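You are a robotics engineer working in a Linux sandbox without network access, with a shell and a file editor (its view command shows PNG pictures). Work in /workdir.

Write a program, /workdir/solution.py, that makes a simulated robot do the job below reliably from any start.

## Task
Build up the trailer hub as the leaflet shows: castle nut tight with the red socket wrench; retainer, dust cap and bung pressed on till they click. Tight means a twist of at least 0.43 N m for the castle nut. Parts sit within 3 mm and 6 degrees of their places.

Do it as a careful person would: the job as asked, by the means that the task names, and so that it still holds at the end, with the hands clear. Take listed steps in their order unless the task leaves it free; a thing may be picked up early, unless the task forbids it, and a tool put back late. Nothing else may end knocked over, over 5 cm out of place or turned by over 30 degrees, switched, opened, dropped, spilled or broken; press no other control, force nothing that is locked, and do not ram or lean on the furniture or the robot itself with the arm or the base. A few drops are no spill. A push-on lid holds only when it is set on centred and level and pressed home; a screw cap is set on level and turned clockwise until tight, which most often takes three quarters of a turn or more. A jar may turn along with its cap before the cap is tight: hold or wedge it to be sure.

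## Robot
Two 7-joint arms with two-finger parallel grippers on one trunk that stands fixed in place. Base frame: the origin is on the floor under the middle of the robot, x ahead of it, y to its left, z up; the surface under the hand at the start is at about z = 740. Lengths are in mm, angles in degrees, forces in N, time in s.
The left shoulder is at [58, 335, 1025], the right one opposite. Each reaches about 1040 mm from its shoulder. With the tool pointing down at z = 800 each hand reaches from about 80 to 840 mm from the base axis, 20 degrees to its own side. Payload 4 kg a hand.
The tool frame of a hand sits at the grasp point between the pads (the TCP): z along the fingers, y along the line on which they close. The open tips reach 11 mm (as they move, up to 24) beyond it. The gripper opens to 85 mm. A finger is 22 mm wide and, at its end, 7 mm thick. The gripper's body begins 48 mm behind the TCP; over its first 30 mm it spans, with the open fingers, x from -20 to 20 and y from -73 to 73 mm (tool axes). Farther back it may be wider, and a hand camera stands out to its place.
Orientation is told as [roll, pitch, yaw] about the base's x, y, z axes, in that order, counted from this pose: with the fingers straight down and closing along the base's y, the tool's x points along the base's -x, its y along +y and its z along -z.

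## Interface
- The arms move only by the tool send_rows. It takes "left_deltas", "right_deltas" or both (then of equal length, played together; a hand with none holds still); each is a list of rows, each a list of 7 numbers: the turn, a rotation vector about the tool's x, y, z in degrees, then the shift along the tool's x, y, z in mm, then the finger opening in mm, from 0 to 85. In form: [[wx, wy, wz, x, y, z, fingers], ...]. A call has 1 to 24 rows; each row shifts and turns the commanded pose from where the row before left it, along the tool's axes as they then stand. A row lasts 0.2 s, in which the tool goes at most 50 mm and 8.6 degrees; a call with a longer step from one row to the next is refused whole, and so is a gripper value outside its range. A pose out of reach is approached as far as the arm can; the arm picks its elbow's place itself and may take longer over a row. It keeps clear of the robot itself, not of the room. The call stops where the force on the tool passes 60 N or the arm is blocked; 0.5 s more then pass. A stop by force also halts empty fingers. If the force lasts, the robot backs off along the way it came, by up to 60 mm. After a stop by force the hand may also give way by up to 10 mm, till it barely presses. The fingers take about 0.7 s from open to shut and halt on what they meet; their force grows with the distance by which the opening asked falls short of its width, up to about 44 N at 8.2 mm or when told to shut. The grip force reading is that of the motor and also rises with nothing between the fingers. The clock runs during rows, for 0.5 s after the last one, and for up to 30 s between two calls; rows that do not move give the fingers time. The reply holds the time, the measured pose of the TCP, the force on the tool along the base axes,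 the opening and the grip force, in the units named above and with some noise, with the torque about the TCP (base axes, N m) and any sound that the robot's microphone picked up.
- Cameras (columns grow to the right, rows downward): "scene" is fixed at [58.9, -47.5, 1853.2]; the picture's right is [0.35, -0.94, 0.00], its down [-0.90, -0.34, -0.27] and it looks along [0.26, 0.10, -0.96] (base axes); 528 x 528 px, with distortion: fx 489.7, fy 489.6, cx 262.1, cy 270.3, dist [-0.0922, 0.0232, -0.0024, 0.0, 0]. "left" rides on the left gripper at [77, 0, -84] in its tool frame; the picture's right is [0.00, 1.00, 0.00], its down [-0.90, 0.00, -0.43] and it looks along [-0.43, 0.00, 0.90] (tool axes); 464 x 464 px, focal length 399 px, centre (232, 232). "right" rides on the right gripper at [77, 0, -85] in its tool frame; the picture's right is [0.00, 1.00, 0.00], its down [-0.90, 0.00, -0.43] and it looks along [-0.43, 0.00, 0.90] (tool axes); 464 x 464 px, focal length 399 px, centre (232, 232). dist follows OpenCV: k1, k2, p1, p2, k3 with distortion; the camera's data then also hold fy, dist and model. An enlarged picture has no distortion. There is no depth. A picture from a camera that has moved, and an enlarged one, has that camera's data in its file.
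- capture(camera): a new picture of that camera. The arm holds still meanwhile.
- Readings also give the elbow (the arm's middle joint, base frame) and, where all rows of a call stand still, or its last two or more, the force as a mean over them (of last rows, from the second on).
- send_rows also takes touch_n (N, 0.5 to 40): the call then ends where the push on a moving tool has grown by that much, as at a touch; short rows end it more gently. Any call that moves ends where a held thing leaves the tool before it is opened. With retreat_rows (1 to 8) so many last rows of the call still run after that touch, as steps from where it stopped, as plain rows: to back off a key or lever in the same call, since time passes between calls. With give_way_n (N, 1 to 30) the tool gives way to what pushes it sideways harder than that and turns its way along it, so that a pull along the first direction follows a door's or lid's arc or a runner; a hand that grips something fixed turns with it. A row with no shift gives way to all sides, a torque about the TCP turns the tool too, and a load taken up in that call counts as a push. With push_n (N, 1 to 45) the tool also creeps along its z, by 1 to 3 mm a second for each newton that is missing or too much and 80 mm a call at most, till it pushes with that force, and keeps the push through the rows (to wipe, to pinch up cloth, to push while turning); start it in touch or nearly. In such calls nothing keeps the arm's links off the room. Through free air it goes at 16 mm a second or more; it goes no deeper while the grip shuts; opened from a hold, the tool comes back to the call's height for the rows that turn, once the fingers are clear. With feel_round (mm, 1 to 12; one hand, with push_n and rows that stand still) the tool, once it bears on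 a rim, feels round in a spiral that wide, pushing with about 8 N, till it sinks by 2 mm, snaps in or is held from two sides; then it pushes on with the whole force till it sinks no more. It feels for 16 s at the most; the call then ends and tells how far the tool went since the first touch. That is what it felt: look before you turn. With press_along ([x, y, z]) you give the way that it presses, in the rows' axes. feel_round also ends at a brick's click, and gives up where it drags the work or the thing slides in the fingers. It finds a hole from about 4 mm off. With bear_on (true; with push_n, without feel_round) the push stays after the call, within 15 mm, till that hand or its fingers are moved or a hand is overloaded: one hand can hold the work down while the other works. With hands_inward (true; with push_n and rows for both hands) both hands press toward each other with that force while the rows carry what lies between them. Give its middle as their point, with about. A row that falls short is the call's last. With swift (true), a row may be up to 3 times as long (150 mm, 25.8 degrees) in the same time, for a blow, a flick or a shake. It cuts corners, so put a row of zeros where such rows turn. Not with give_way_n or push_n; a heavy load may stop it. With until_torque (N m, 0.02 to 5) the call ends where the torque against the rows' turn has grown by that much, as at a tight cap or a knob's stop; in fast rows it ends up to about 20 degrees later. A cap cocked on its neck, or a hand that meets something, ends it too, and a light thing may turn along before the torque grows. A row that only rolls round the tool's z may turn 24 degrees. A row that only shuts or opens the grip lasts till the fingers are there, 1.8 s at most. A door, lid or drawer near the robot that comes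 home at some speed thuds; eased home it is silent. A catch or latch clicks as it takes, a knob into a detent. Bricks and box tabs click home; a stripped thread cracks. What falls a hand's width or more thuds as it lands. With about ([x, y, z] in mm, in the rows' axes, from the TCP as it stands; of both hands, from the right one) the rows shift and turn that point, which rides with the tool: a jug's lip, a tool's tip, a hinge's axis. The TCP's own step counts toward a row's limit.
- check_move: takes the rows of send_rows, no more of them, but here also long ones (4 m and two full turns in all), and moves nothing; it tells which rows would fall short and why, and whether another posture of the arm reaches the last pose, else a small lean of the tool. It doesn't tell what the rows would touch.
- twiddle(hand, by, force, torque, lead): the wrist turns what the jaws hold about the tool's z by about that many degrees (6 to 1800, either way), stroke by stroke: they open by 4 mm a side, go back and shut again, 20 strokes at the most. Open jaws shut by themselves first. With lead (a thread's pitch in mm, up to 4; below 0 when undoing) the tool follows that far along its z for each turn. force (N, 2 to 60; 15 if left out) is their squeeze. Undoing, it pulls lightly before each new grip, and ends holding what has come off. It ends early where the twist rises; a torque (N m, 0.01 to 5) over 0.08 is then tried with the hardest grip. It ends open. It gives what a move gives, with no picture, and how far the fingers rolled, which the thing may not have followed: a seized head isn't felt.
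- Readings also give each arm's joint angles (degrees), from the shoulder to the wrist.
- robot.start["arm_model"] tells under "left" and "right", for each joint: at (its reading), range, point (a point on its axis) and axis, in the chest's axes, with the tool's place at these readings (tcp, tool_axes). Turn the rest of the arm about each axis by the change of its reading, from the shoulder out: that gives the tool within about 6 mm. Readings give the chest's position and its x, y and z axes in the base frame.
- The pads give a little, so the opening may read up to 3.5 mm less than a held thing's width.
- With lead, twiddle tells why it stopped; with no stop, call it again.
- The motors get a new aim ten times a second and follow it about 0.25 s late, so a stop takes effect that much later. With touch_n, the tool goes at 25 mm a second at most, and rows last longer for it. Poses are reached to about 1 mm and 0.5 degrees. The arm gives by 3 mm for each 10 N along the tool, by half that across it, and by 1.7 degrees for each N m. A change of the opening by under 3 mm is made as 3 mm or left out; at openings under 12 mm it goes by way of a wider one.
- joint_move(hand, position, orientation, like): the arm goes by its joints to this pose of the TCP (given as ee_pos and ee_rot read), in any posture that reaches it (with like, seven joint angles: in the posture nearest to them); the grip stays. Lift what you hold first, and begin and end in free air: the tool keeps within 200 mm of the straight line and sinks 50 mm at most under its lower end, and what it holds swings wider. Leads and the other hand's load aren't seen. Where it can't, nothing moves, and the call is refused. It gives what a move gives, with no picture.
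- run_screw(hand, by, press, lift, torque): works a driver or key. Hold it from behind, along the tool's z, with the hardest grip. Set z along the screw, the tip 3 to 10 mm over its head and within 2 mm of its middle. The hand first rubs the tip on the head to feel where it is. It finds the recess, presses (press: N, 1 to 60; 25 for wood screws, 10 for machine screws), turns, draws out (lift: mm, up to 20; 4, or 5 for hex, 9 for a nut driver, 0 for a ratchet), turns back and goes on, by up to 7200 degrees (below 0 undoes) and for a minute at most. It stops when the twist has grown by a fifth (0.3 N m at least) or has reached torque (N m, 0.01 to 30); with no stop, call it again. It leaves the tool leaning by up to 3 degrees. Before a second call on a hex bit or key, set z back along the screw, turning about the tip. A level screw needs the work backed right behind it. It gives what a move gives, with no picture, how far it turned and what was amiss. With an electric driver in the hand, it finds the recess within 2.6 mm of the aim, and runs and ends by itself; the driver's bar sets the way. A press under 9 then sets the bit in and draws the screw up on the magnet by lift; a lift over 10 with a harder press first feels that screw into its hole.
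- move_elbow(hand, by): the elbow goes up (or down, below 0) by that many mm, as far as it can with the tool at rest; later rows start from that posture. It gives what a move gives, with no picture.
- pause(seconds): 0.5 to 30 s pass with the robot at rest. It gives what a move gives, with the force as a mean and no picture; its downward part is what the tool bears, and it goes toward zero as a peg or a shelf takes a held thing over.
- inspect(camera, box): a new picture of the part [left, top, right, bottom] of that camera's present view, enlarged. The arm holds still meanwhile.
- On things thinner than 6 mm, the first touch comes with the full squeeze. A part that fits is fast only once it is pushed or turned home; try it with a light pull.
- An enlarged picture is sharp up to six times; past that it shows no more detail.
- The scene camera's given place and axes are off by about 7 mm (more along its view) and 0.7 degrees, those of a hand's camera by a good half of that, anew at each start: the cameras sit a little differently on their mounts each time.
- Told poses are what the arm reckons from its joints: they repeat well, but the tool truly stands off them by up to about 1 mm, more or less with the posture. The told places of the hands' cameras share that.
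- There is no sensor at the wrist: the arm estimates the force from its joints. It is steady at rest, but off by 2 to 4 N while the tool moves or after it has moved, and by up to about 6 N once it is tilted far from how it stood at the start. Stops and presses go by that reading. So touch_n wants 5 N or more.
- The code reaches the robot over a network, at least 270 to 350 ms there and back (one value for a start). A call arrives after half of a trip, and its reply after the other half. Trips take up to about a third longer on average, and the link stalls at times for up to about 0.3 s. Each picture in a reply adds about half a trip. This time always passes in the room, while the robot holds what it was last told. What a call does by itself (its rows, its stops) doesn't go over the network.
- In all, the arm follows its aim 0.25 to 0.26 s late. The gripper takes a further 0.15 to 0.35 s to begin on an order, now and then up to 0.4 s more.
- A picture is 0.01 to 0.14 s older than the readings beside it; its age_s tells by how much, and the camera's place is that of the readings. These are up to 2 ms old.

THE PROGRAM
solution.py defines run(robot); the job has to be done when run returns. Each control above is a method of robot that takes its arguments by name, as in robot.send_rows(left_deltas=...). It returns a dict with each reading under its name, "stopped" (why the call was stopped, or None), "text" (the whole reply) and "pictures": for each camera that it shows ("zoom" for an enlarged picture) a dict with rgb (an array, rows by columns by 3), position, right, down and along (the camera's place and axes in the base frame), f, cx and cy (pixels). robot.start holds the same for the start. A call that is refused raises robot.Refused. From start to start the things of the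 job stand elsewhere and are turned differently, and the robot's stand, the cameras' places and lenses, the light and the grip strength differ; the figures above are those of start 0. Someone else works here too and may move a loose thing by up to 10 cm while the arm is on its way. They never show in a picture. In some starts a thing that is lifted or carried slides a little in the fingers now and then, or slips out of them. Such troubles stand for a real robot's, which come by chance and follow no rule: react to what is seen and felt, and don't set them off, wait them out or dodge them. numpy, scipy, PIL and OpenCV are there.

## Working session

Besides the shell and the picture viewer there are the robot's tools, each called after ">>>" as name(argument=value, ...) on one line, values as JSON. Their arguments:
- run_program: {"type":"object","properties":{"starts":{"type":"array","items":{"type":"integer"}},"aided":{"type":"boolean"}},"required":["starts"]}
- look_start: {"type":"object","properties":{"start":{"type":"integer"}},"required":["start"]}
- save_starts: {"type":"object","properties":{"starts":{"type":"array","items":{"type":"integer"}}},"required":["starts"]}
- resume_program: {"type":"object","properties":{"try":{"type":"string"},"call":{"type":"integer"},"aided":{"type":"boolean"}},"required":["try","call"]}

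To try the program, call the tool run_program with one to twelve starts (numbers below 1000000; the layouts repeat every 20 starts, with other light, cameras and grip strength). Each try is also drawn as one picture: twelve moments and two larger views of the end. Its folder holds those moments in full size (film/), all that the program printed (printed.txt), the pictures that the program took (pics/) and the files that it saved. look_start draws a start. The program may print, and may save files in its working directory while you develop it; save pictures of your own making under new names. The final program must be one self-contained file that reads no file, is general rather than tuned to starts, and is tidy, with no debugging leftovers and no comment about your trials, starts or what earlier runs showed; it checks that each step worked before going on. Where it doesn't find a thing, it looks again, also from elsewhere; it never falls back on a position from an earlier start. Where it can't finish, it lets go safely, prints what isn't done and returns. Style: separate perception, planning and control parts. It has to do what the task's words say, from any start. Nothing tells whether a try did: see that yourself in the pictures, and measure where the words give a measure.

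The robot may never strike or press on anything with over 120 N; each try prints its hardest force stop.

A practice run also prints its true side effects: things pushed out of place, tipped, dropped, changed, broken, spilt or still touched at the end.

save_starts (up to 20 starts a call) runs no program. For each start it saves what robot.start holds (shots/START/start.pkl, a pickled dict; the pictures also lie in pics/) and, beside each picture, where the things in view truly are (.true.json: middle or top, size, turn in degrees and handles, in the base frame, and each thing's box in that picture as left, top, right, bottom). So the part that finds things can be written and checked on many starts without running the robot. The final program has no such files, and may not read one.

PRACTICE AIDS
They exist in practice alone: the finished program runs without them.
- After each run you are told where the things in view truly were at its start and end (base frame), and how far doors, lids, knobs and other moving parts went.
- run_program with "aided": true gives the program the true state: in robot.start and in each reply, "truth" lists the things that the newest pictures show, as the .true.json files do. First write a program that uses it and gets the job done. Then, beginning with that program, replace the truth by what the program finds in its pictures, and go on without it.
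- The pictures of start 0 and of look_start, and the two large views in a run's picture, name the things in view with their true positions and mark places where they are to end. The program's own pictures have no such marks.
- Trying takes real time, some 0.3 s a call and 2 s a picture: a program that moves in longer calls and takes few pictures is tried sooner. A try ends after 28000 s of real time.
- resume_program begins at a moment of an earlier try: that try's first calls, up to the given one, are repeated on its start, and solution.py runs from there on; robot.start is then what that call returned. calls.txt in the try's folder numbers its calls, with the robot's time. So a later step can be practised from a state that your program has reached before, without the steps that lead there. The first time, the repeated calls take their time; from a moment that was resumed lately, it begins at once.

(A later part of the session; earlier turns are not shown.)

```bash
cd /workdir; cat src/d_plan.py src/e_control.py
```

```text
# ======================================================================================
# Planning
# ======================================================================================

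HAND_DOWN = np.diag([-1.0, 1.0, -1.0])
TRAVEL_Z = 960.0
SEARCH_Z = 1000.0
WRIST_TO_TCP = 309.5
UPPER_ARM = 420.8
ROLL_RANGE = (18.0, 332.0)
PALM_DEPTH = 46.0
PAD_HALF = 11.0
LEAST_ROOM = 8.0
MOST_ROOM = 20.0
CARRY_GAP = 20.0
MOST_LEAN = 54.0
NEAR_EDGE_X = 300.0
WAY_POINTS = 41


@dataclass(frozen=True)
class Pose:
    """A hand's pose: the yaw counts on through full turns, the lean is a turn about the hand's axes."""
    pos: np.ndarray
    yaw: float
    lean: np.ndarray = field(default_factory=lambda: np.zeros(3))

    @property
    def rot(self):
        return turn(UP * self.yaw) @ HAND_DOWN @ turn(self.lean)

    def shifted(self, shift):
        return replace(self, pos=self.pos + shift)

    def at(self, z):
        return replace(self, pos=at_height(self.pos, z))

    def leaned(self, angle):
        return replace(self, lean=vec(0, angle, 0))

    def towards(self, other, share):
        return Pose(self.pos + share * (other.pos - self.pos), self.yaw + share * (other.yaw - self.yaw),
                    self.lean + share * (other.lean - self.lean))


@dataclass(frozen=True)
class Reach:
    """Where one arm works at ease. A roll is the wrist's turn, from one end of its range."""
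    sign: int

    @property
    def shoulder(self):
        return vec(58, 335 * self.sign, 1025)

    def azimuth(self, place):
        return bearing_of(place[:2] - self.shoulder[:2])

    def pose(self, pos, roll):
        return Pose(np.asarray(pos, float), self.azimuth(pos) + self.sign * roll)

    def roll(self, pose):
        return self.sign * (pose.yaw - self.azimuth(pose.pos))

    def yaws(self, place, yaw, period):
        """The yaws within the wrist's range that equal `yaw` up to the period."""
        choices = yaw % period + period * np.arange(-720 // period, 720 // period)
        rolls = self.sign * (choices - self.azimuth(place))
        return choices[(rolls >= ROLL_RANGE[0]) & (rolls <= ROLL_RANGE[1])]

    def nearest_yaw(self, place, yaw, period, roll=180.0):
        wanted = self.pose(place, roll).yaw
        return float(min(self.yaws(place, yaw, period), key=lambda choice: abs(choice - wanted)))

    def allows(self, pose):
        """The arm is neither stretched nor folded, and the elbow stays ahead of the shoulder."""
        wrist = pose.pos - WRIST_TO_TCP * pose.rot[:, 2] - self.shoulder
        return 266 <= np.linalg.norm(wrist) <= 722 and np.linalg.norm(wrist - UPPER_ARM * UP) >= 350

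    def eased(self, pose, most=28.0):
        """The pose with the least change of lean that the arm allows, or None."""
        for change in sorted(span(most, 1.0), key=abs):
            if self.allows(pose.leaned(pose.lean[1] + change)):
                return pose.leaned(pose.lean[1] + change)
        return None

    def swing(self, start, end):
        """The way from start to end along an arc about the shoulder."""
        way = []
        for share in np.linspace(0, 1, WAY_POINTS):
            azimuth, radius = (1 - share) * self.polar(start.pos) + share * self.polar(end.pos)
            pose = start.towards(end, share)
            way.append(replace(pose, pos=at_height(self.shoulder + radius * heading(azimuth), pose.pos[2])))
        return way

    def polar(self, place):
        return vec(self.azimuth(place), apart(place, self.shoulder))

    @property
    def wound_up(self):
        """The roll from which the wrist can turn farthest clockwise."""
        return ROLL_RANGE[self.sign > 0]

    @property
    def rest(self):
        return self.pose(vec(430, 560 * self.sign, 1050), 180)

    def lookouts(self, round_number):
        """Poses from which the hand's camera covers this arm's half of the table; each round has others."""
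        shift = (0, 70, -60)[round_number % 3]
        places = ((450, 390, 1060, 0), (600, 390, 1100, 25.5), (600, 130, 1100, 25.5), (450, 130, 1060, 0))
        return [Pose(vec(x + abs(shift) / 2, self.sign * (y + shift), z), self.sign * 180.0).leaned(lean)
                for x, y, z, lean in places]

    def watching(self, pose):
        """The pose, drawn back so that the camera has what lies under it in the middle of its view."""
        return self.eased(pose.shifted(25 * pose.rot[:, 0])) or self.eased(pose)


def in_steps(way, step, turn_step):
    """The same way, cut into steps no longer than those given; each leg may have a step of its own."""
    shifts, turns = np.array([(np.linalg.norm(b.pos - a.pos), np.hypot(b.yaw - a.yaw, np.linalg.norm(b.lean - a.lean)))
                              for a, b in zip(way, way[1:])]).T
    efforts = np.maximum(shifts / step, turns / turn_step) + 1e-9
    marks = np.cumsum([0, *efforts])
    places = np.interp(np.linspace(0, marks[-1], int(np.ceil(marks[-1])) + 1), marks, np.arange(len(way)))
    legs = np.minimum(places.astype(int), len(way) - 2)
    return [way[leg].towards(way[leg + 1], place - leg) for leg, place in zip(legs, places)]


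def finger_reach(opening):
    """How far the finger tips stand out beyond the TCP; they move on an arc as they close."""
    return 11 + (np.sqrt(57.15 ** 2 - (opening / 2 - 4.9) ** 2) - 43) * 13 / 13.9


def cylinders_of(thing):
    """Upright cylinders that enclose a standing thing, as rows of x, y, top z and radius."""
    own = thing.kind.cylinders
    return np.column_stack([thing.pos + own[:, [0, 1, 3]] @ thing.rot.T, own[:, 2]])


def in_the_way(thing, cylinders):
    """The cylinders that are neither beneath a thing nor inside it."""
    inside = np.linalg.norm(cylinders[:, :2] - thing.pos[:2], axis=1) + cylinders[:, 3] < thing.kind.width / 2
    return cylinders[(cylinders[:, 2] > thing.lowest + 3) & ~inside]


def leaflet_cylinders(foot):
    """The leaflet as a sheet that leans back from its foot line."""
    start, end = (at_height(corner, TABLE_Z) for corner in sorted(foot, key=lambda corner: corner[1]))
    slope = UP + 0.45 * unit(np.cross(end - start, UP))
    points = np.linspace(start, end, 30)[:, None] + np.linspace(5, 265, 14)[:, None] * slope
    return np.column_stack([points.reshape(-1, 3), np.full(30 * 14, 8.0)])


def clearance(pose, width, cylinders):
    """The least gap between the cylinders and a hand that is about to close on this width."""
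    inner, half = width / 2, (width + LEAST_ROOM) / 2
    tips = finger_reach(width)
    boxes = np.array([(-11, 11, inner, half + 9, tips + 2), (-12, 12, inner, half + 14, tips - 8),    # fingers
                      (-17, 17, 0, half + 30, -18), (-21, 21, 0, max(65, half + 35), -45),            # palm
                      (-56, 100, 0, 25, -80), (-42, 42, 0, 42, -92), (30, 82, 0, 52, -126),           # wrist
                      (12, 25, 0, 8, -5)])                                              # the camera's sight
    back, front, near, far, bottom = boxes.T[:, :, None]
    heights = (cylinders[:, 2:3] - TABLE_Z) * (0, 0, 1, 0)
    discs = np.vstack([cylinders - share * heights for share in (0, 0.25, 0.5, 0.75)])
    x, y, z = ((discs[:, :3] - pose.pos) @ pose.rot).T
    beside = np.hypot(x - np.clip(x, back, front), np.abs(y) - np.clip(np.abs(y), near, far))
    beyond = z - bottom - discs[:, 3] * np.hypot(*pose.rot[:2, 2])
    return float(np.maximum(beside - discs[:, 3], beyond).min(initial=np.inf))


def grasp_opening(pose, width, cylinders):
    """How wide the fingers may be open on their way to a thing."""
    return width + float(np.clip(2 * clearance(pose, width, cylinders), LEAST_ROOM, MOST_ROOM))


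def room_round(thing, cylinders):
    """The least gap between a carried thing and the table or the cylinders."""
    own = cylinders_of(thing)
    beside = np.linalg.norm(own[:, None, :2] - cylinders[:, :2], axis=2) - own[:, 3:] - cylinders[:, 3]
    beside -= thing.kind.height * np.hypot(*thing.axis[:2])
    return float(min(thing.lowest - TABLE_Z, np.maximum(beside, thing.lowest - cylinders[:, 2]).min()))


def detour(reach, start, end, radius, cylinders):
    """Of the gentle curves from start to end, one that is short and leads a load over few things."""
    way = reach.swing(start, end)
    angles = np.linspace(0, np.pi, WAY_POINTS)
    bulges = grid(span(200, 25), span(75, 25)) @ np.sin([angles, 2 * angles])
    curves = [pose.pos for pose in way] + bulges[..., None] * heading(bearing_of(end.pos - start.pos) + 90)
    flat = curves[..., :2]
    gaps = (np.linalg.norm(flat[..., None, :] - cylinders[:, :2], axis=-1) - cylinders[:, 3]).min(-1) - radius
    outside = (flat[..., 0] < NEAR_EDGE_X) | (np.abs(np.linalg.norm(flat - reach.shoulder[:2], axis=-1) - 500) > 190)
    tolls = 1 + 6 * np.clip(1.5 - gaps / CARRY_GAP, 0, 1) + 10 * outside
    costs = (np.linalg.norm(np.diff(flat, axis=1), axis=-1) * (tolls[:, 1:] + tolls[:, :-1])).sum(1)
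    return [replace(pose, pos=pos) for pose, pos in zip(way, curves[costs.argmin()])]


def carrying_way(reach, hold, start, end, cylinders):
    """A way that leads the held thing close over whatever is beneath it, so that it can't fall far."""
    def eased(pose):
        return reach.eased(pose) or pose

    def lowest_free(pose):
        for z in np.arange(TABLE_Z + CARRY_GAP, TRAVEL_Z + 20, 5.0):
            if (room_round(hold.carried_by(pose.at(z)), cylinders) >= CARRY_GAP
                    and clearance(eased(pose.at(z)), hold.kind.width, cylinders) >= CARRY_GAP / 3):
                break
        return z

    way = detour(reach, start, end, hold.kind.extent, cylinders)
    run = np.cumsum([0] + [apart(a.pos, b.pos) + 0.2 * abs(a.yaw - b.yaw) for a, b in zip(way, way[1:])])
    floors = np.array([lowest_free(pose) for pose in way])
    heights = (floors - 4 * np.maximum(np.abs(run - run[:, None]) - 12, 0)).max(axis=1)
    return [eased(pose.at(z)) for pose, z in zip(way, heights)] + [eased(end)]


def grasp_yaws(reach, thing):
    """The hand's yaws in which the pads close well on a thing."""
    kind = thing.kind
    if thing.on_its_side:
        return reach.yaws(thing.pos, bearing_of(thing.axis), 180)
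    if kind.period:
        return reach.yaws(thing.pos, thing.yaw - kind.skew, kind.period)
    return reach.yaws(thing.pos, reach.pose(thing.pos, 180).yaw, 10)


def grasp_pose(thing, yaw, lean):
    """The pose in which the finger tips close on the thing at the height that suits it."""
    kind = thing.kind
    pose = Pose(thing.pos, yaw).leaned(lean)
    cosine, sine, _ = heading(abs(lean))
    if thing.upright:
        tips = thing.pos + UP * (kind.tips + PAD_HALF * sine)
    else:
        # The pads overlap the waist as far as their lowest corner, which stays off the table, lets them.
        room = thing.waist[2] - thing.lowest - 0.4
        sideways = min(PAD_HALF, 0.45 * room / max(sine, 0.01))
        lengthways = min(8, (room - sideways * sine) / cosine)
        tips = thing.waist + pose.rot @ vec(np.sign(lean) * (PAD_HALF - sideways), 0, lengthways)
    return replace(pose, pos=tips - finger_reach(kind.width) * pose.rot[:, 2])


def grasp_choices(reach, thing, cylinders):
    """The grasps that an arm can make, as (merit, pose): roomy, upright, centred and at ease is best."""
    choices = []
    for yaw in grasp_yaws(reach, thing):
        poses = (grasp_pose(thing, yaw, lean) for lean in sorted(span(18, 1.0), key=abs))
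        centred = next((pose for pose in poses if reach.allows(pose)), None)
        if centred is None or reach.eased(centred.at(TRAVEL_Z)) is None:
            continue
        for aside in (0, -3, 3, -6, 6):
            pose = centred.shifted(aside * heading(yaw))
            gap = clearance(pose, thing.kind.width, cylinders)
            merit = (min(gap, 30) + 4 * min(gap - 8, 0) - 1.2 * abs(pose.lean[1]) - 2 * abs(aside)
                     - 0.02 * abs(reach.roll(pose) - 180) - 0.02 * abs(apart(thing.pos, reach.shoulder) - 480))
            choices.append((merit, pose))
    return choices


def tipping_way(thing, start, angle):
    """The way on which the hand lifts a thing and tips it about the line between the pads."""
    waist, lift = thing.seen_from(start).waist, UP * (thing.kind.radius + 8)
    poses = (start.leaned(start.lean[1] + angle * share) for share in np.linspace(0, 1, 9))
    return [replace(pose, pos=thing.waist + lift - pose.rot @ waist) for pose in poses]


def tipping_choice(reach, thing, cylinders):
    """A grasp and an angle that tip a fallen thing on towards upright where it lies, or None.

    The hand leans across the arm's direction, and farthest to the side where its camera goes up.
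    """
    size = min(thing.tilt, 95) if thing.on_its_side else min(180 - thing.kind.lying[0], 90)
    choices = []
    for yaw in grasp_yaws(reach, thing):
        askew = abs(wrap(reach.roll(Pose(thing.pos, yaw)) - 90, 180))
        backwards = thing.on_its_side and np.cross(heading(yaw + 90), thing.axis)[2] < 0
        first, last = (MOST_LEAN, MOST_LEAN - size) if backwards else (MOST_LEAN - size, MOST_LEAN)
        start = grasp_pose(thing, yaw, first)
        way = [start, *tipping_way(thing, start, last - first), grasp_pose(thing, yaw, last)]
        if askew <= 45 and all(reach.allows(pose) for pose in way):
            gap = min(clearance(pose, thing.kind.width, cylinders) for pose in way)
            if gap > 16:
                choices.append((min(gap, 40) - 0.3 * askew - 5 * backwards, start, last - first))
    return max(choices, key=lambda choice: choice[0])[1:] if choices else None


def tipping_spot(reach, hold, near, cylinders, places):
    """The nearest pose that lays a held, fallen thing where there is room to tip it, or None."""
    for place in sorted(places, key=partial(apart, near.pos)):
        pose = reach.pose(place, 90 if reach.roll(near) < 180 else 270)
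        carried = hold.carried_by(pose)
        laid = carried.laid_on(place)
        at_ease = 400 < apart(place, reach.shoulder) < 560 and abs(reach.azimuth(place)) < 60
        if at_ease and tipping_choice(reach, laid, cylinders + (0, 0, 0, 15)):
            return pose.shifted(laid.pos - carried.pos)
    return None


def pressing_pose(reach, kind, top):
    """The pose in which the lowest line of the finger tips runs through the middle of a part's top."""
    pose = reach.pose(top, 180).leaned(kind.press_lean)
    tips = vec(-PAD_HALF * np.sign(kind.press_lean), 0, finger_reach(kind.press_opening))
    return pose.shifted(-pose.rot @ tips)


def carrying_pose(hold, foot, yaw):
    """The pose in which a held thing stands upright with its foot at the given place."""
    pose = Pose(foot, yaw).leaned(np.degrees(np.arctan2(hold.axis[0], -hold.axis[2])))
    return replace(pose, pos=foot - pose.rot @ hold.pos)


def skew_of(hold):
    """A held thing's yaw less the hand's."""
    return hold.carried_by(carrying_pose(hold, np.zeros(3), 0.0)).yaw


# ======================================================================================
# Control
# ======================================================================================

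class Trouble(Exception):
    """A step can't be done."""


class Slipped(Trouble):
    """The held thing has left the fingers."""


class WontFit(Trouble):
    """The held thing doesn't go onto the spindle."""


class Arm:
    """One arm with its gripper and camera. `pose` is where it is, `aim` where it was last sent."""

    def __init__(self, robot, side):
        self.robot, self.side = robot, side
        self.reach = Reach(1 if side == "left" else -1)
        self.correction = np.zeros(6)
        self.asked_opening = 85.0
        self.clicked = False
        self.carrying = False
        self.read(robot.start)
        self.aim = self.pose
        self.mount = View(robot.start["pictures"][side]).seen_from(self.pose)

    # ---- readings and pictures

    def read(self, reply):
        def reading(name):
            return np.asarray(reply[f"{self.side}_{name}"], float)

        self.joints, self.force = reading("joint angles"), reading("contact_force")
        self.twist, self.opening = float(reading("moment")[2]), float(reading("opening"))
        self.listen(reply)
        pos, turned = reading("ee_pos"), Rotation.from_euler("xyz", reading("ee_rot"), degrees=True)
        rough_yaw = self.reach.pose(pos, 175 - self.joints[6]).yaw
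        yaw = rough_yaw + wrap(2 * np.degrees(np.arctan2(*turned.as_quat()[2:])) - rough_yaw)
        self.pose = Pose(pos, yaw, turn_of(Pose(pos, yaw).rot.T @ turned.as_matrix() @ HAND_DOWN))

    def listen(self, reply):
        self.clicked |= any(line.startswith("heard") and ("snap" in line or "click" in line)
                            for line in reply.get("text", "").splitlines())

    def view_in(self, reply, name):
        self.listen(reply)
        return View(reply["pictures"][name], self.correction)

    def look(self):
        return self.view_in(self.robot.capture(camera=self.side), self.side)

    def look_at(self, point, radius):
        """An enlarged picture of what lies within the radius of a point."""
        local = (point - self.pose.pos) @ self.pose.rot
        size = self.mount.rgb.shape[0]
        half = min((radius + 7) * self.mount.pixels_per_mm(local), size / 2)
        middle = np.clip(self.mount.project(local), half, size - half)
        box = [int(round(value)) for value in (*(middle - half), *(middle + half))]
        return self.view_in(self.robot.inspect(camera=self.side, box=box), "zoom")

    # ---- plain moves

    def take_reply(self, reply):
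        """Note a reply. Tells whether the call was stopped."""
        self.read(reply)
        stopped = reply.get("stopped")
        if stopped:
            self.aim = self.pose
            dbg('   stop', self.pose.pos, self.force, stopped[:90]) if 'as much as was asked' not in stopped else None
        if stopped and self.carrying and "left the tool" in stopped:
            raise Slipped("a thing has left the fingers")
        return bool(stopped)

    def send(self, rows, **options):
        rows = [[float(value) for value in (*row, self.asked_opening)] for row in rows]
        return self.take_reply(self.robot.send_rows(**{f"{self.side}_deltas": rows}, **options))

    def follow(self, way, step=45.0, turn_step=8.0, **options):
        """Go through the poses in rows no longer than the steps. Tells whether it was stopped."""
        poses = in_steps([self.aim, *way], step, turn_step)
        rows = [(*turn_of(a.rot.T @ b.rot), *((b.pos - a.pos) @ a.rot)) for a, b in zip(poses, poses[1:])]
        for first in range(0, len(rows), 24):
            self.aim = poses[min(first + 24, len(rows))]
            if self.send(rows[first:first + 24], **options):
                return True
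        return False

    def move(self, target, **options):
        return self.follow([target], **options)

    def feel_to(self, target, touch=8.0, step=4.0):
        """Move gently till the hand touches something. Tells whether it did."""
        return self.move(target, step=step, touch_n=touch)

    def settle(self, target, within=0.35):
        """Trim away what is left between the hand and a target close by, in free air."""
        for _ in range(6):
            self.aim = self.pose
            square = np.linalg.norm(turn_of(self.pose.rot.T @ target.rot)) < 0.6
            error = target.pos - self.pose.pos
            if square and np.linalg.norm(error * (1, 1, 0.6)) < within:
                break
            gain = 0.65 if np.linalg.norm(error) < 2 else 1.0
            self.move(replace(self.pose if square else target, pos=self.pose.pos + gain * error))
        self.aim = replace(self.pose, pos=target.pos)

    def set_fingers(self, opening):
        self.asked_opening = opening
        self.send([np.zeros(6)])

    def rise(self, z=TRAVEL_Z, step=30.0):
        """Go straight up to at least this height, leaning only as far as the reach asks for."""
        for _ in range(3):
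            if self.pose.pos[2] > z - 4:
                return
            target = self.aim.at(z)
            self.move(self.reach.eased(target) or target, step=step)
            self.aim = self.pose

    def travel(self, target):
        """Go over everything on the table to a pose that lies at least as high as TRAVEL_Z."""
        self.rise(min(target.pos[2], TRAVEL_Z + 30))
        for _ in range(3):
            self.aim = self.pose
            self.follow(self.reach.swing(self.pose, target))
            missed = np.linalg.norm(self.pose.pos - target.pos) > 10 or abs(self.pose.yaw - target.yaw) > 5
            if not missed and abs(self.joints[2]) < 75:
                return
            dbg('   posture', self.pose.pos, target.pos, self.joints)
            self.straighten()
        if missed:
            raise Trouble(f"the {self.side} arm doesn't get to {np.round(target.pos)}")

    def straighten(self):
        """Bring the elbow back over the line from shoulder to hand."""
        azimuth = self.reach.azimuth(self.pose.pos)
        roll = float(np.clip(self.reach.roll(self.pose), *ROLL_RANGE))
        pose = self.reach.pose(at_height(self.reach.shoulder + 470 * heading(azimuth), 1080), roll)
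        try:
            self.take_reply(self.robot.joint_move(
                hand=self.side, position=pose.pos.tolist(), orientation=[0.0, 0.0, float(wrap(pose.yaw))],
                like=[-self.reach.sign * azimuth, 25.0, 0.0, 70.0, 0.0, 85.0, 180 - roll]))
        except self.robot.Refused:
            pass
        self.aim = self.pose

    def park(self):
        if np.linalg.norm(self.pose.pos - self.reach.rest.pos) > 15:
            self.travel(self.reach.rest)

    # ---- moves in contact

    def feel_for_hole(self, width, push=10.0):
        """Feel round on a rim till the held thing sinks in."""
        self.send([np.zeros(6)] * 4, push_n=push, feel_round=width, press_along=(-UP @ self.pose.rot).tolist())
        self.aim = self.pose

    def press(self, force, until_click=False):
        """Push straight down from a touch, giving way sideways, till nothing yields any more at this force.

        Gives the height of the hand under the load, and comes back off it.
        """
        start, idle = self.aim, self.force
        for _ in range(30):
            before, load = self.pose.pos[2], self.force - idle
            sideways = np.clip(0.35 * load[:2], -2, 2)
            deeper = np.clip((force - load[2]) / 1.4, 0.5, 5)
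            stopped = self.move(self.aim.shifted((*sideways, -deeper)))
            dbg('     press', self.pose.pos, self.force, self.opening, self.clicked) if VERBOSE else None
            at_rest = self.force[2] - idle[2] > force - 2 and before - self.pose.pos[2] < 0.3
            if stopped or at_rest or (until_click and self.clicked) or start.pos[2] - self.pose.pos[2] > 35:
                break
        lowest = self.pose.pos[2]
        dbg('   pressed', self.pose.pos, self.force, self.opening, self.clicked)
        self.move(start.shifted(5 * UP), step=10.0)
        self.aim = self.pose
        return lowest

    def turn_about(self, axis, angle, pitch=0.0, **options):
        """Turn the hand about the upright line through a place, following a thread of this pitch."""
        start = self.aim
        way = [replace(start, pos=axis + turn(UP * part) @ (start.pos - axis) + UP * pitch * part / 360,
                       yaw=start.yaw + part) for part in np.linspace(0, angle, WAY_POINTS)]
        return self.follow(way, **options)

    def clockwise_room(self):
        """How far the wrist can still turn clockwise."""
        return self.aim.yaw - min(self.reach.pose(self.aim.pos, roll).yaw for roll in ROLL_RANGE)

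    def steady_twist(self):
        self.send([np.zeros(6)] * 4)
        return self.twist

    def twiddle(self, angle):
        """Turn a nut lightly clockwise in the fingers, stroke by stroke. Tells whether it met resistance."""
        reply = self.robot.twiddle(hand=self.side, by=float(angle), force=15.0, torque=0.08, lead=THREAD_PITCH)
        self.read(reply)
        self.aim, self.asked_opening = self.pose, min(85.0, self.opening)
        dbg('   twiddle', self.pose.pos, self.pose.lean, self.joints[6], {k: v for k, v in reply.items() if not k.startswith(('left', 'right', 'chest', 'text', 'pictures', 'truth'))})
        return bool(reply.get("stopped"))
```

```bash
cd /workdir; sed -n 1,300p src/f_job.py
```

```text
# ======================================================================================
# The job
# ======================================================================================

TIGHT_TWIST = 0.9
SEAT_SLACK = 2.0
NEAR_SPINDLE = 40.0


class Scene:
    """What is known about the table."""

    def __init__(self):
        self.top = None
        self.spindle = None
        self.leaflet = np.zeros((0, 4))
        self.stand = np.zeros((0, 4))
        self.loose = {}         # by kind, the things as they were last seen standing
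        self.fallen = {}        # by kind, where a thing that fell is to be looked for
        self.fitted = []
        self.misses = []        # the sightings at which a grasp has failed

    def wanted(self):
        """The kinds that should be standing about."""
        return [kind for kind in LOOSE
                if kind not in self.fallen and all(part.kind is not kind for part in self.fitted)]

    def doubts(self, thing):
        return sum(miss.kind is thing.kind and apart(miss.pos, thing.pos) < 12 for miss in self.misses) >= 2

    def note(self, sightings):
        """Take the best sighting of each kind; one place holds one thing only. Gives the kinds taken."""
        accepted = []
        for thing in sorted(sightings, key=lambda sighting: -sighting.match):
            taken = any(other.kind is thing.kind or self.covers(other, thing.pos) for other in accepted)
            on_spindle = self.spindle is not None and apart(thing.pos, self.spindle.pos) < 70
            known = self.loose.get(thing.kind)
            least = 0.5 if known and apart(known.pos, thing.pos) > 15 else 0.3
            if thing.match >= least and not (taken or on_spindle or self.doubts(thing)):
                accepted.append(thing)
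                self.loose[thing.kind] = thing
        if WASHER in self.loose:
            self.stand = np.array([(*self.loose[WASHER].pos[:2], TABLE_Z + z, radius) for radius, z in WASHER_STAND])
        return [thing.kind for thing in accepted]

    @staticmethod
    def covers(thing, place):
        return any(apart(cylinder, place) < cylinder[3] + 5 for cylinder in cylinders_of(thing))

    def obstacles(self, kind):
        """Cylinders round everything but the thing of this kind."""
        things = [self.spindle, *self.fitted, *(thing for thing in self.loose.values() if thing.kind is not kind)]
        return np.vstack([*map(cylinders_of, things), self.stand, self.leaflet])

    def lookalikes(self, kind):
        """Cylinders round what has the colours of a part; the spindle's plate and the hub's body haven't."""
        cylinders = self.obstacles(kind)
        return np.vstack([cylinders[cylinders[:, 3] < 25], self.stand[:0 if kind is WASHER else 1]])

    def floors(self, view, place, kind):
        """The levels on which a thing may lie that a view shows at a place."""
        levels = [TABLE_Z]
        for *middle, z, radius in sorted(self.obstacles(kind), key=lambda cylinder: cylinder[2]):
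            beneath = apart(view.level_with(place, z + kind.height / 2), middle) < radius + 5
            if beneath and radius > 11 and z > levels[-1] + 4:
                levels.append(z)
        return levels

    @property
    def stack_top(self):
        return max(thing.top[2] for thing in (self.spindle, *self.fitted))


class Job:
    def __init__(self, robot):
        self.arms = [Arm(robot, "left"), Arm(robot, "right")]
        self.scene = Scene()
        self.axes = {}
        self.homes = {}
        self.hold = None
        self.surveys = 0
        self.nut_yaw = None
        self.nut_is_tight = False

    def use(self, arm):
        """One arm works at a time; the other waits at its side."""
        for other in self.arms:
            if other is not arm:
                other.park()
        self.arm = arm

    @property
    def axis(self):
        """The spindle's axis, as the working arm measures it."""
        return self.axes[self.arm.side]

    # ---- getting to know the table

    def lookouts(self):
        """Poses, each with its arm, from which the hands' cameras cover the whole table."""
        self.surveys += 1
        return [(arm, pose) for arm in sorted(self.arms, key=lambda arm: arm is not self.arm)
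                for pose in arm.reach.lookouts(self.surveys - 1)]

    def look_from(self, arm, pose):
        self.use(arm)
        arm.asked_opening = 85.0
        arm.travel(pose)
        return arm.look()

    def survey(self):
        """Look over the whole table, and note what stands on it."""
        scene = self.scene
        views = [self.look_from(arm, pose) for arm, pose in self.lookouts()]
        if scene.spindle is None:
            plates = [thing for view in views for thing in spot(view, [SPINDLE]) if thing.match > GOOD_MATCH]
            scene.spindle = max(plates, key=lambda thing: thing.match, default=None)
            scene.top = table_top(views)
        if scene.spindle is not None and not len(scene.leaflet):
            foot = leaflet_foot(views, scene.spindle.pos[0])
            if foot is not None:
                scene.leaflet = leaflet_cylinders(foot)
        scene.note([thing for view in views for thing in spot(view, scene.wanted())])
        dbg('survey', [(k.name[:6], round(t.match, 2)) for k, t in scene.loose.items()])

    def measure_spindle(self, arm):
        """Calibrate an arm's camera on the spindle, and measure the spindle's axis with it."""
        self.use(arm)
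        spindle = self.scene.spindle
        for rolls in ((60, 300, 180), (90, 270, 170)):
            plates, tips = [], []
            for roll in rolls:
                pose = arm.reach.pose(at_height(spindle.pos, TRAVEL_Z), roll)
                arm.travel(pose.shifted(15 * pose.rot[:, 0]))
                plates.append(arm.look())
                tips.append(arm.look_at(spindle.top, 16))
            correction, found = calibrate(plates, tips, spindle)
            tip = locate_tip(tips[-1], found, 1.8)
            if found.match > GOOD_MATCH:
                arm.correction, self.scene.spindle = correction, found
                self.axes[arm.side] = (found.pos + tip.pos) / 2 if tip.match > GOOD_MATCH else found.pos
                dbg('axis', arm.side, self.axes[arm.side], found.yaw)
                return
        raise Trouble("the spindle can't be measured")

    def prepare(self):
        for arm in self.arms:
            arm.park()
        while self.scene.spindle is None and self.surveys < 3:
            self.survey()
        if self.scene.spindle is None:
            raise Trouble("the spindle isn't to be seen")
        for arm in self.arms[::-1]:
            self.measure_spindle(arm)

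    # ---- finding a thing

    def choose_grasp(self, thing):
        """Give the work to the arm that suits a thing best. Gives its grasp."""
        obstacles = in_the_way(thing, self.scene.obstacles(thing.kind))
        choices = [(merit + 3 * (arm is self.arm), arm, pose) for arm in self.arms
                   for merit, pose in grasp_choices(arm.reach, thing, obstacles)]
        if not choices:
            raise Trouble(f"the {thing.kind.name} is out of reach")
        _, arm, pose = max(choices, key=lambda choice: choice[0])
        dbg('  grasp', arm.side, thing.pos, 'roll', round(arm.reach.roll(pose)), 'lean', pose.lean[1], 'aside', round(apart(pose.pos, grasp_pose(thing, pose.yaw, pose.lean[1]).pos)), 'gap', round(clearance(pose, thing.kind.width, obstacles)))
        self.use(arm)
        return pose

    def find_standing(self, kind):
        """Find a thing that stands as it was laid out, and end with a hand over it. Gives it, or None."""
        scene, last_survey = self.scene, self.surveys + 2
        for _ in range(8):
            while kind not in scene.loose and self.surveys < last_survey:
                self.survey()
            if kind not in scene.loose:
                break
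            thing = scene.loose[kind]
            pose = self.choose_grasp(thing).at(TRAVEL_Z)
            view = self.look_from(self.arm, self.arm.reach.watching(pose))
            if kind not in scene.note(spot(view, scene.wanted())):
                dbg('  not there', kind.name)
                del scene.loose[kind]
            elif apart(scene.loose[kind].pos, thing.pos) < 20:
                return scene.loose[kind]
        return None

    def poses_round(self, place):
        """Poses, each with its arm, from which a hand's camera sees a place from three sides."""
        arm = min(self.arms, key=lambda arm: abs(apart(place, arm.reach.shoulder) - 480) - 150 * (arm is self.arm))
        poses = (arm.reach.watching(arm.reach.pose(at_height(place, SEARCH_Z), roll)) for roll in (180, 70, 290))
        return [(arm, pose) for pose in poses if pose is not None]

    def hunt(self, kind, stations):
        """Look for a fallen thing from one station after the other. Gives its best sighting, or None."""
        scene, sightings = self.scene, []
        for arm, pose in stations:
            wide = self.look_from(arm, pose)
            for place in spot_strays(wide, kind, scene.top, scene.lookalikes(kind)):
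                view = arm.look_at(place, kind.extent + 20)
                thing = locate_fallen(view, kind, place, scene.floors(view, place, kind))
                dbg('  fallen?', place, round(thing.match, 2), round(thing.tilt), round(thing.lowest), err(thing))
                if thing.match > FAIR_MATCH and not scene.doubts(thing):
                    if thing.match > SURE_MATCH:
                        return thing
                    sightings.append(thing)
        return max(sightings, key=lambda thing: thing.match, default=None)

    def find_fallen(self, kind):
        """Find a thing that fell, wherever and however it lies. Gives it, or None."""
        scene = self.scene
        if apart(scene.fallen[kind], self.axis) < NEAR_SPINDLE:
            thing = self.see_on_spindle(kind)
            if thing.match > GOOD_MATCH and not scene.doubts(thing):
                return thing
        for _ in range(3):
            thing = self.hunt(kind, self.poses_round(scene.fallen[kind]))
            if thing is not None:
                scene.fallen[kind] = thing.middle
                return thing
            thing = self.hunt(kind, self.lookouts())
            if thing is None:
                scene.misses.clear()
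            else:
                scene.fallen[kind] = thing.middle
        return None

    def find(self, kind):
        scene = self.scene
        if kind not in scene.fallen:
            last_seen = scene.loose.get(kind, scene.spindle).pos
            thing = self.find_standing(kind)
            if thing is not None:
                return thing
            scene.misses.clear()
            scene.loose.pop(kind, None)
            scene.fallen[kind] = last_seen
        thing = self.find_fallen(kind)
        if thing is None:
            raise Trouble(f"the {kind.name} isn't to be seen")
        return thing

    # ---- taking things and putting them down

    def try_grasp(self, thing, pose):
        """Close the fingers on a thing, from about this pose. Tells whether it is held."""
        arm, kind = self.arm, thing.kind
        aside = pose.pos - grasp_pose(thing, pose.yaw, pose.lean[1]).pos
        depth = kind.height - kind.tips + 12 if thing.upright else kind.radius + 20
        approach = depth * (-pose.rot[:, 2] if abs(pose.lean[1]) > 20 else UP)
        opening = grasp_opening(pose, kind.width, in_the_way(thing, self.scene.obstacles(kind)))
        arm.asked_opening = opening
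        ready = pose.shifted(approach)
        above = ready.at(max(TRAVEL_Z, ready.pos[2]))
        arm.travel(arm.reach.eased(above) or above)
        if arm.feel_to(ready, touch=10.0, step=20.0):
            return False
        seen = locate(arm.look_at(thing.top if thing.upright else thing.middle, kind.extent + 8), thing, 8)
        dbg('  close', round(seen.match, 2), err(seen), 'moved', seen.pos - thing.pos)
        if seen.match < (FAIR_MATCH if thing.upright else 0.35):
            return False
        if kind.period or seen.on_its_side:
            yaw = min(grasp_yaws(arm.reach, seen), key=lambda choice: abs(choice - pose.yaw))
        else:
            yaw, seen = pose.yaw, seen.moved(rotation=(pose.yaw - seen.yaw) * seen.axis * np.sign(seen.axis[2]))
        pose = grasp_pose(seen, yaw, pose.lean[1]).shifted(aside)
        arm.settle(pose.shifted(approach), within=0.5)
        if arm.feel_to(pose) and arm.pose.pos[2] > pose.pos[2] + 2:
            return False
        arm.settle(pose, within=0.5)
        arm.set_fingers(kind.squeeze)
        dbg('  gripped', arm.pose.pos - pose.pos, arm.opening, arm.force)
        slack = 2.5 if seen.upright else 0.25 * kind.width
        if not (kind.squeeze or kind.width) - slack - 0.5 < arm.opening < kind.width + slack:
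            arm.set_fingers(opening)
            return False
        hold = seen.seen_from(arm.pose)
        self.hold, arm.carrying = hold.moved((0, -hold.waist[1], 0)), True
        self.homes.setdefault(kind, seen)
        self.scene.loose.pop(kind, None)
        return True

    def take(self, kind):
        """Get a thing into a hand, upright."""
        scene = self.scene
        for _ in range(12):
            thing = self.find(kind)
            pose = self.choose_grasp(thing)
            tipping = None if thing.upright else tipping_choice(self.arm.reach, thing, scene.obstacles(kind))
            dbg('  tip', round(thing.tilt), tipping and (round(self.arm.reach.roll(tipping[0])), tipping[0].lean[1], tipping[1])) if not thing.upright else None
            if not self.try_grasp(thing, tipping[0] if tipping else pose):
                dbg('  missed')
                scene.misses.append(thing)
            elif thing.upright:
                scene.fallen.pop(kind, None)
                self.lift()
                return
            elif tipping:
                scene.fallen[kind] = self.tip_over(tipping[1])
```

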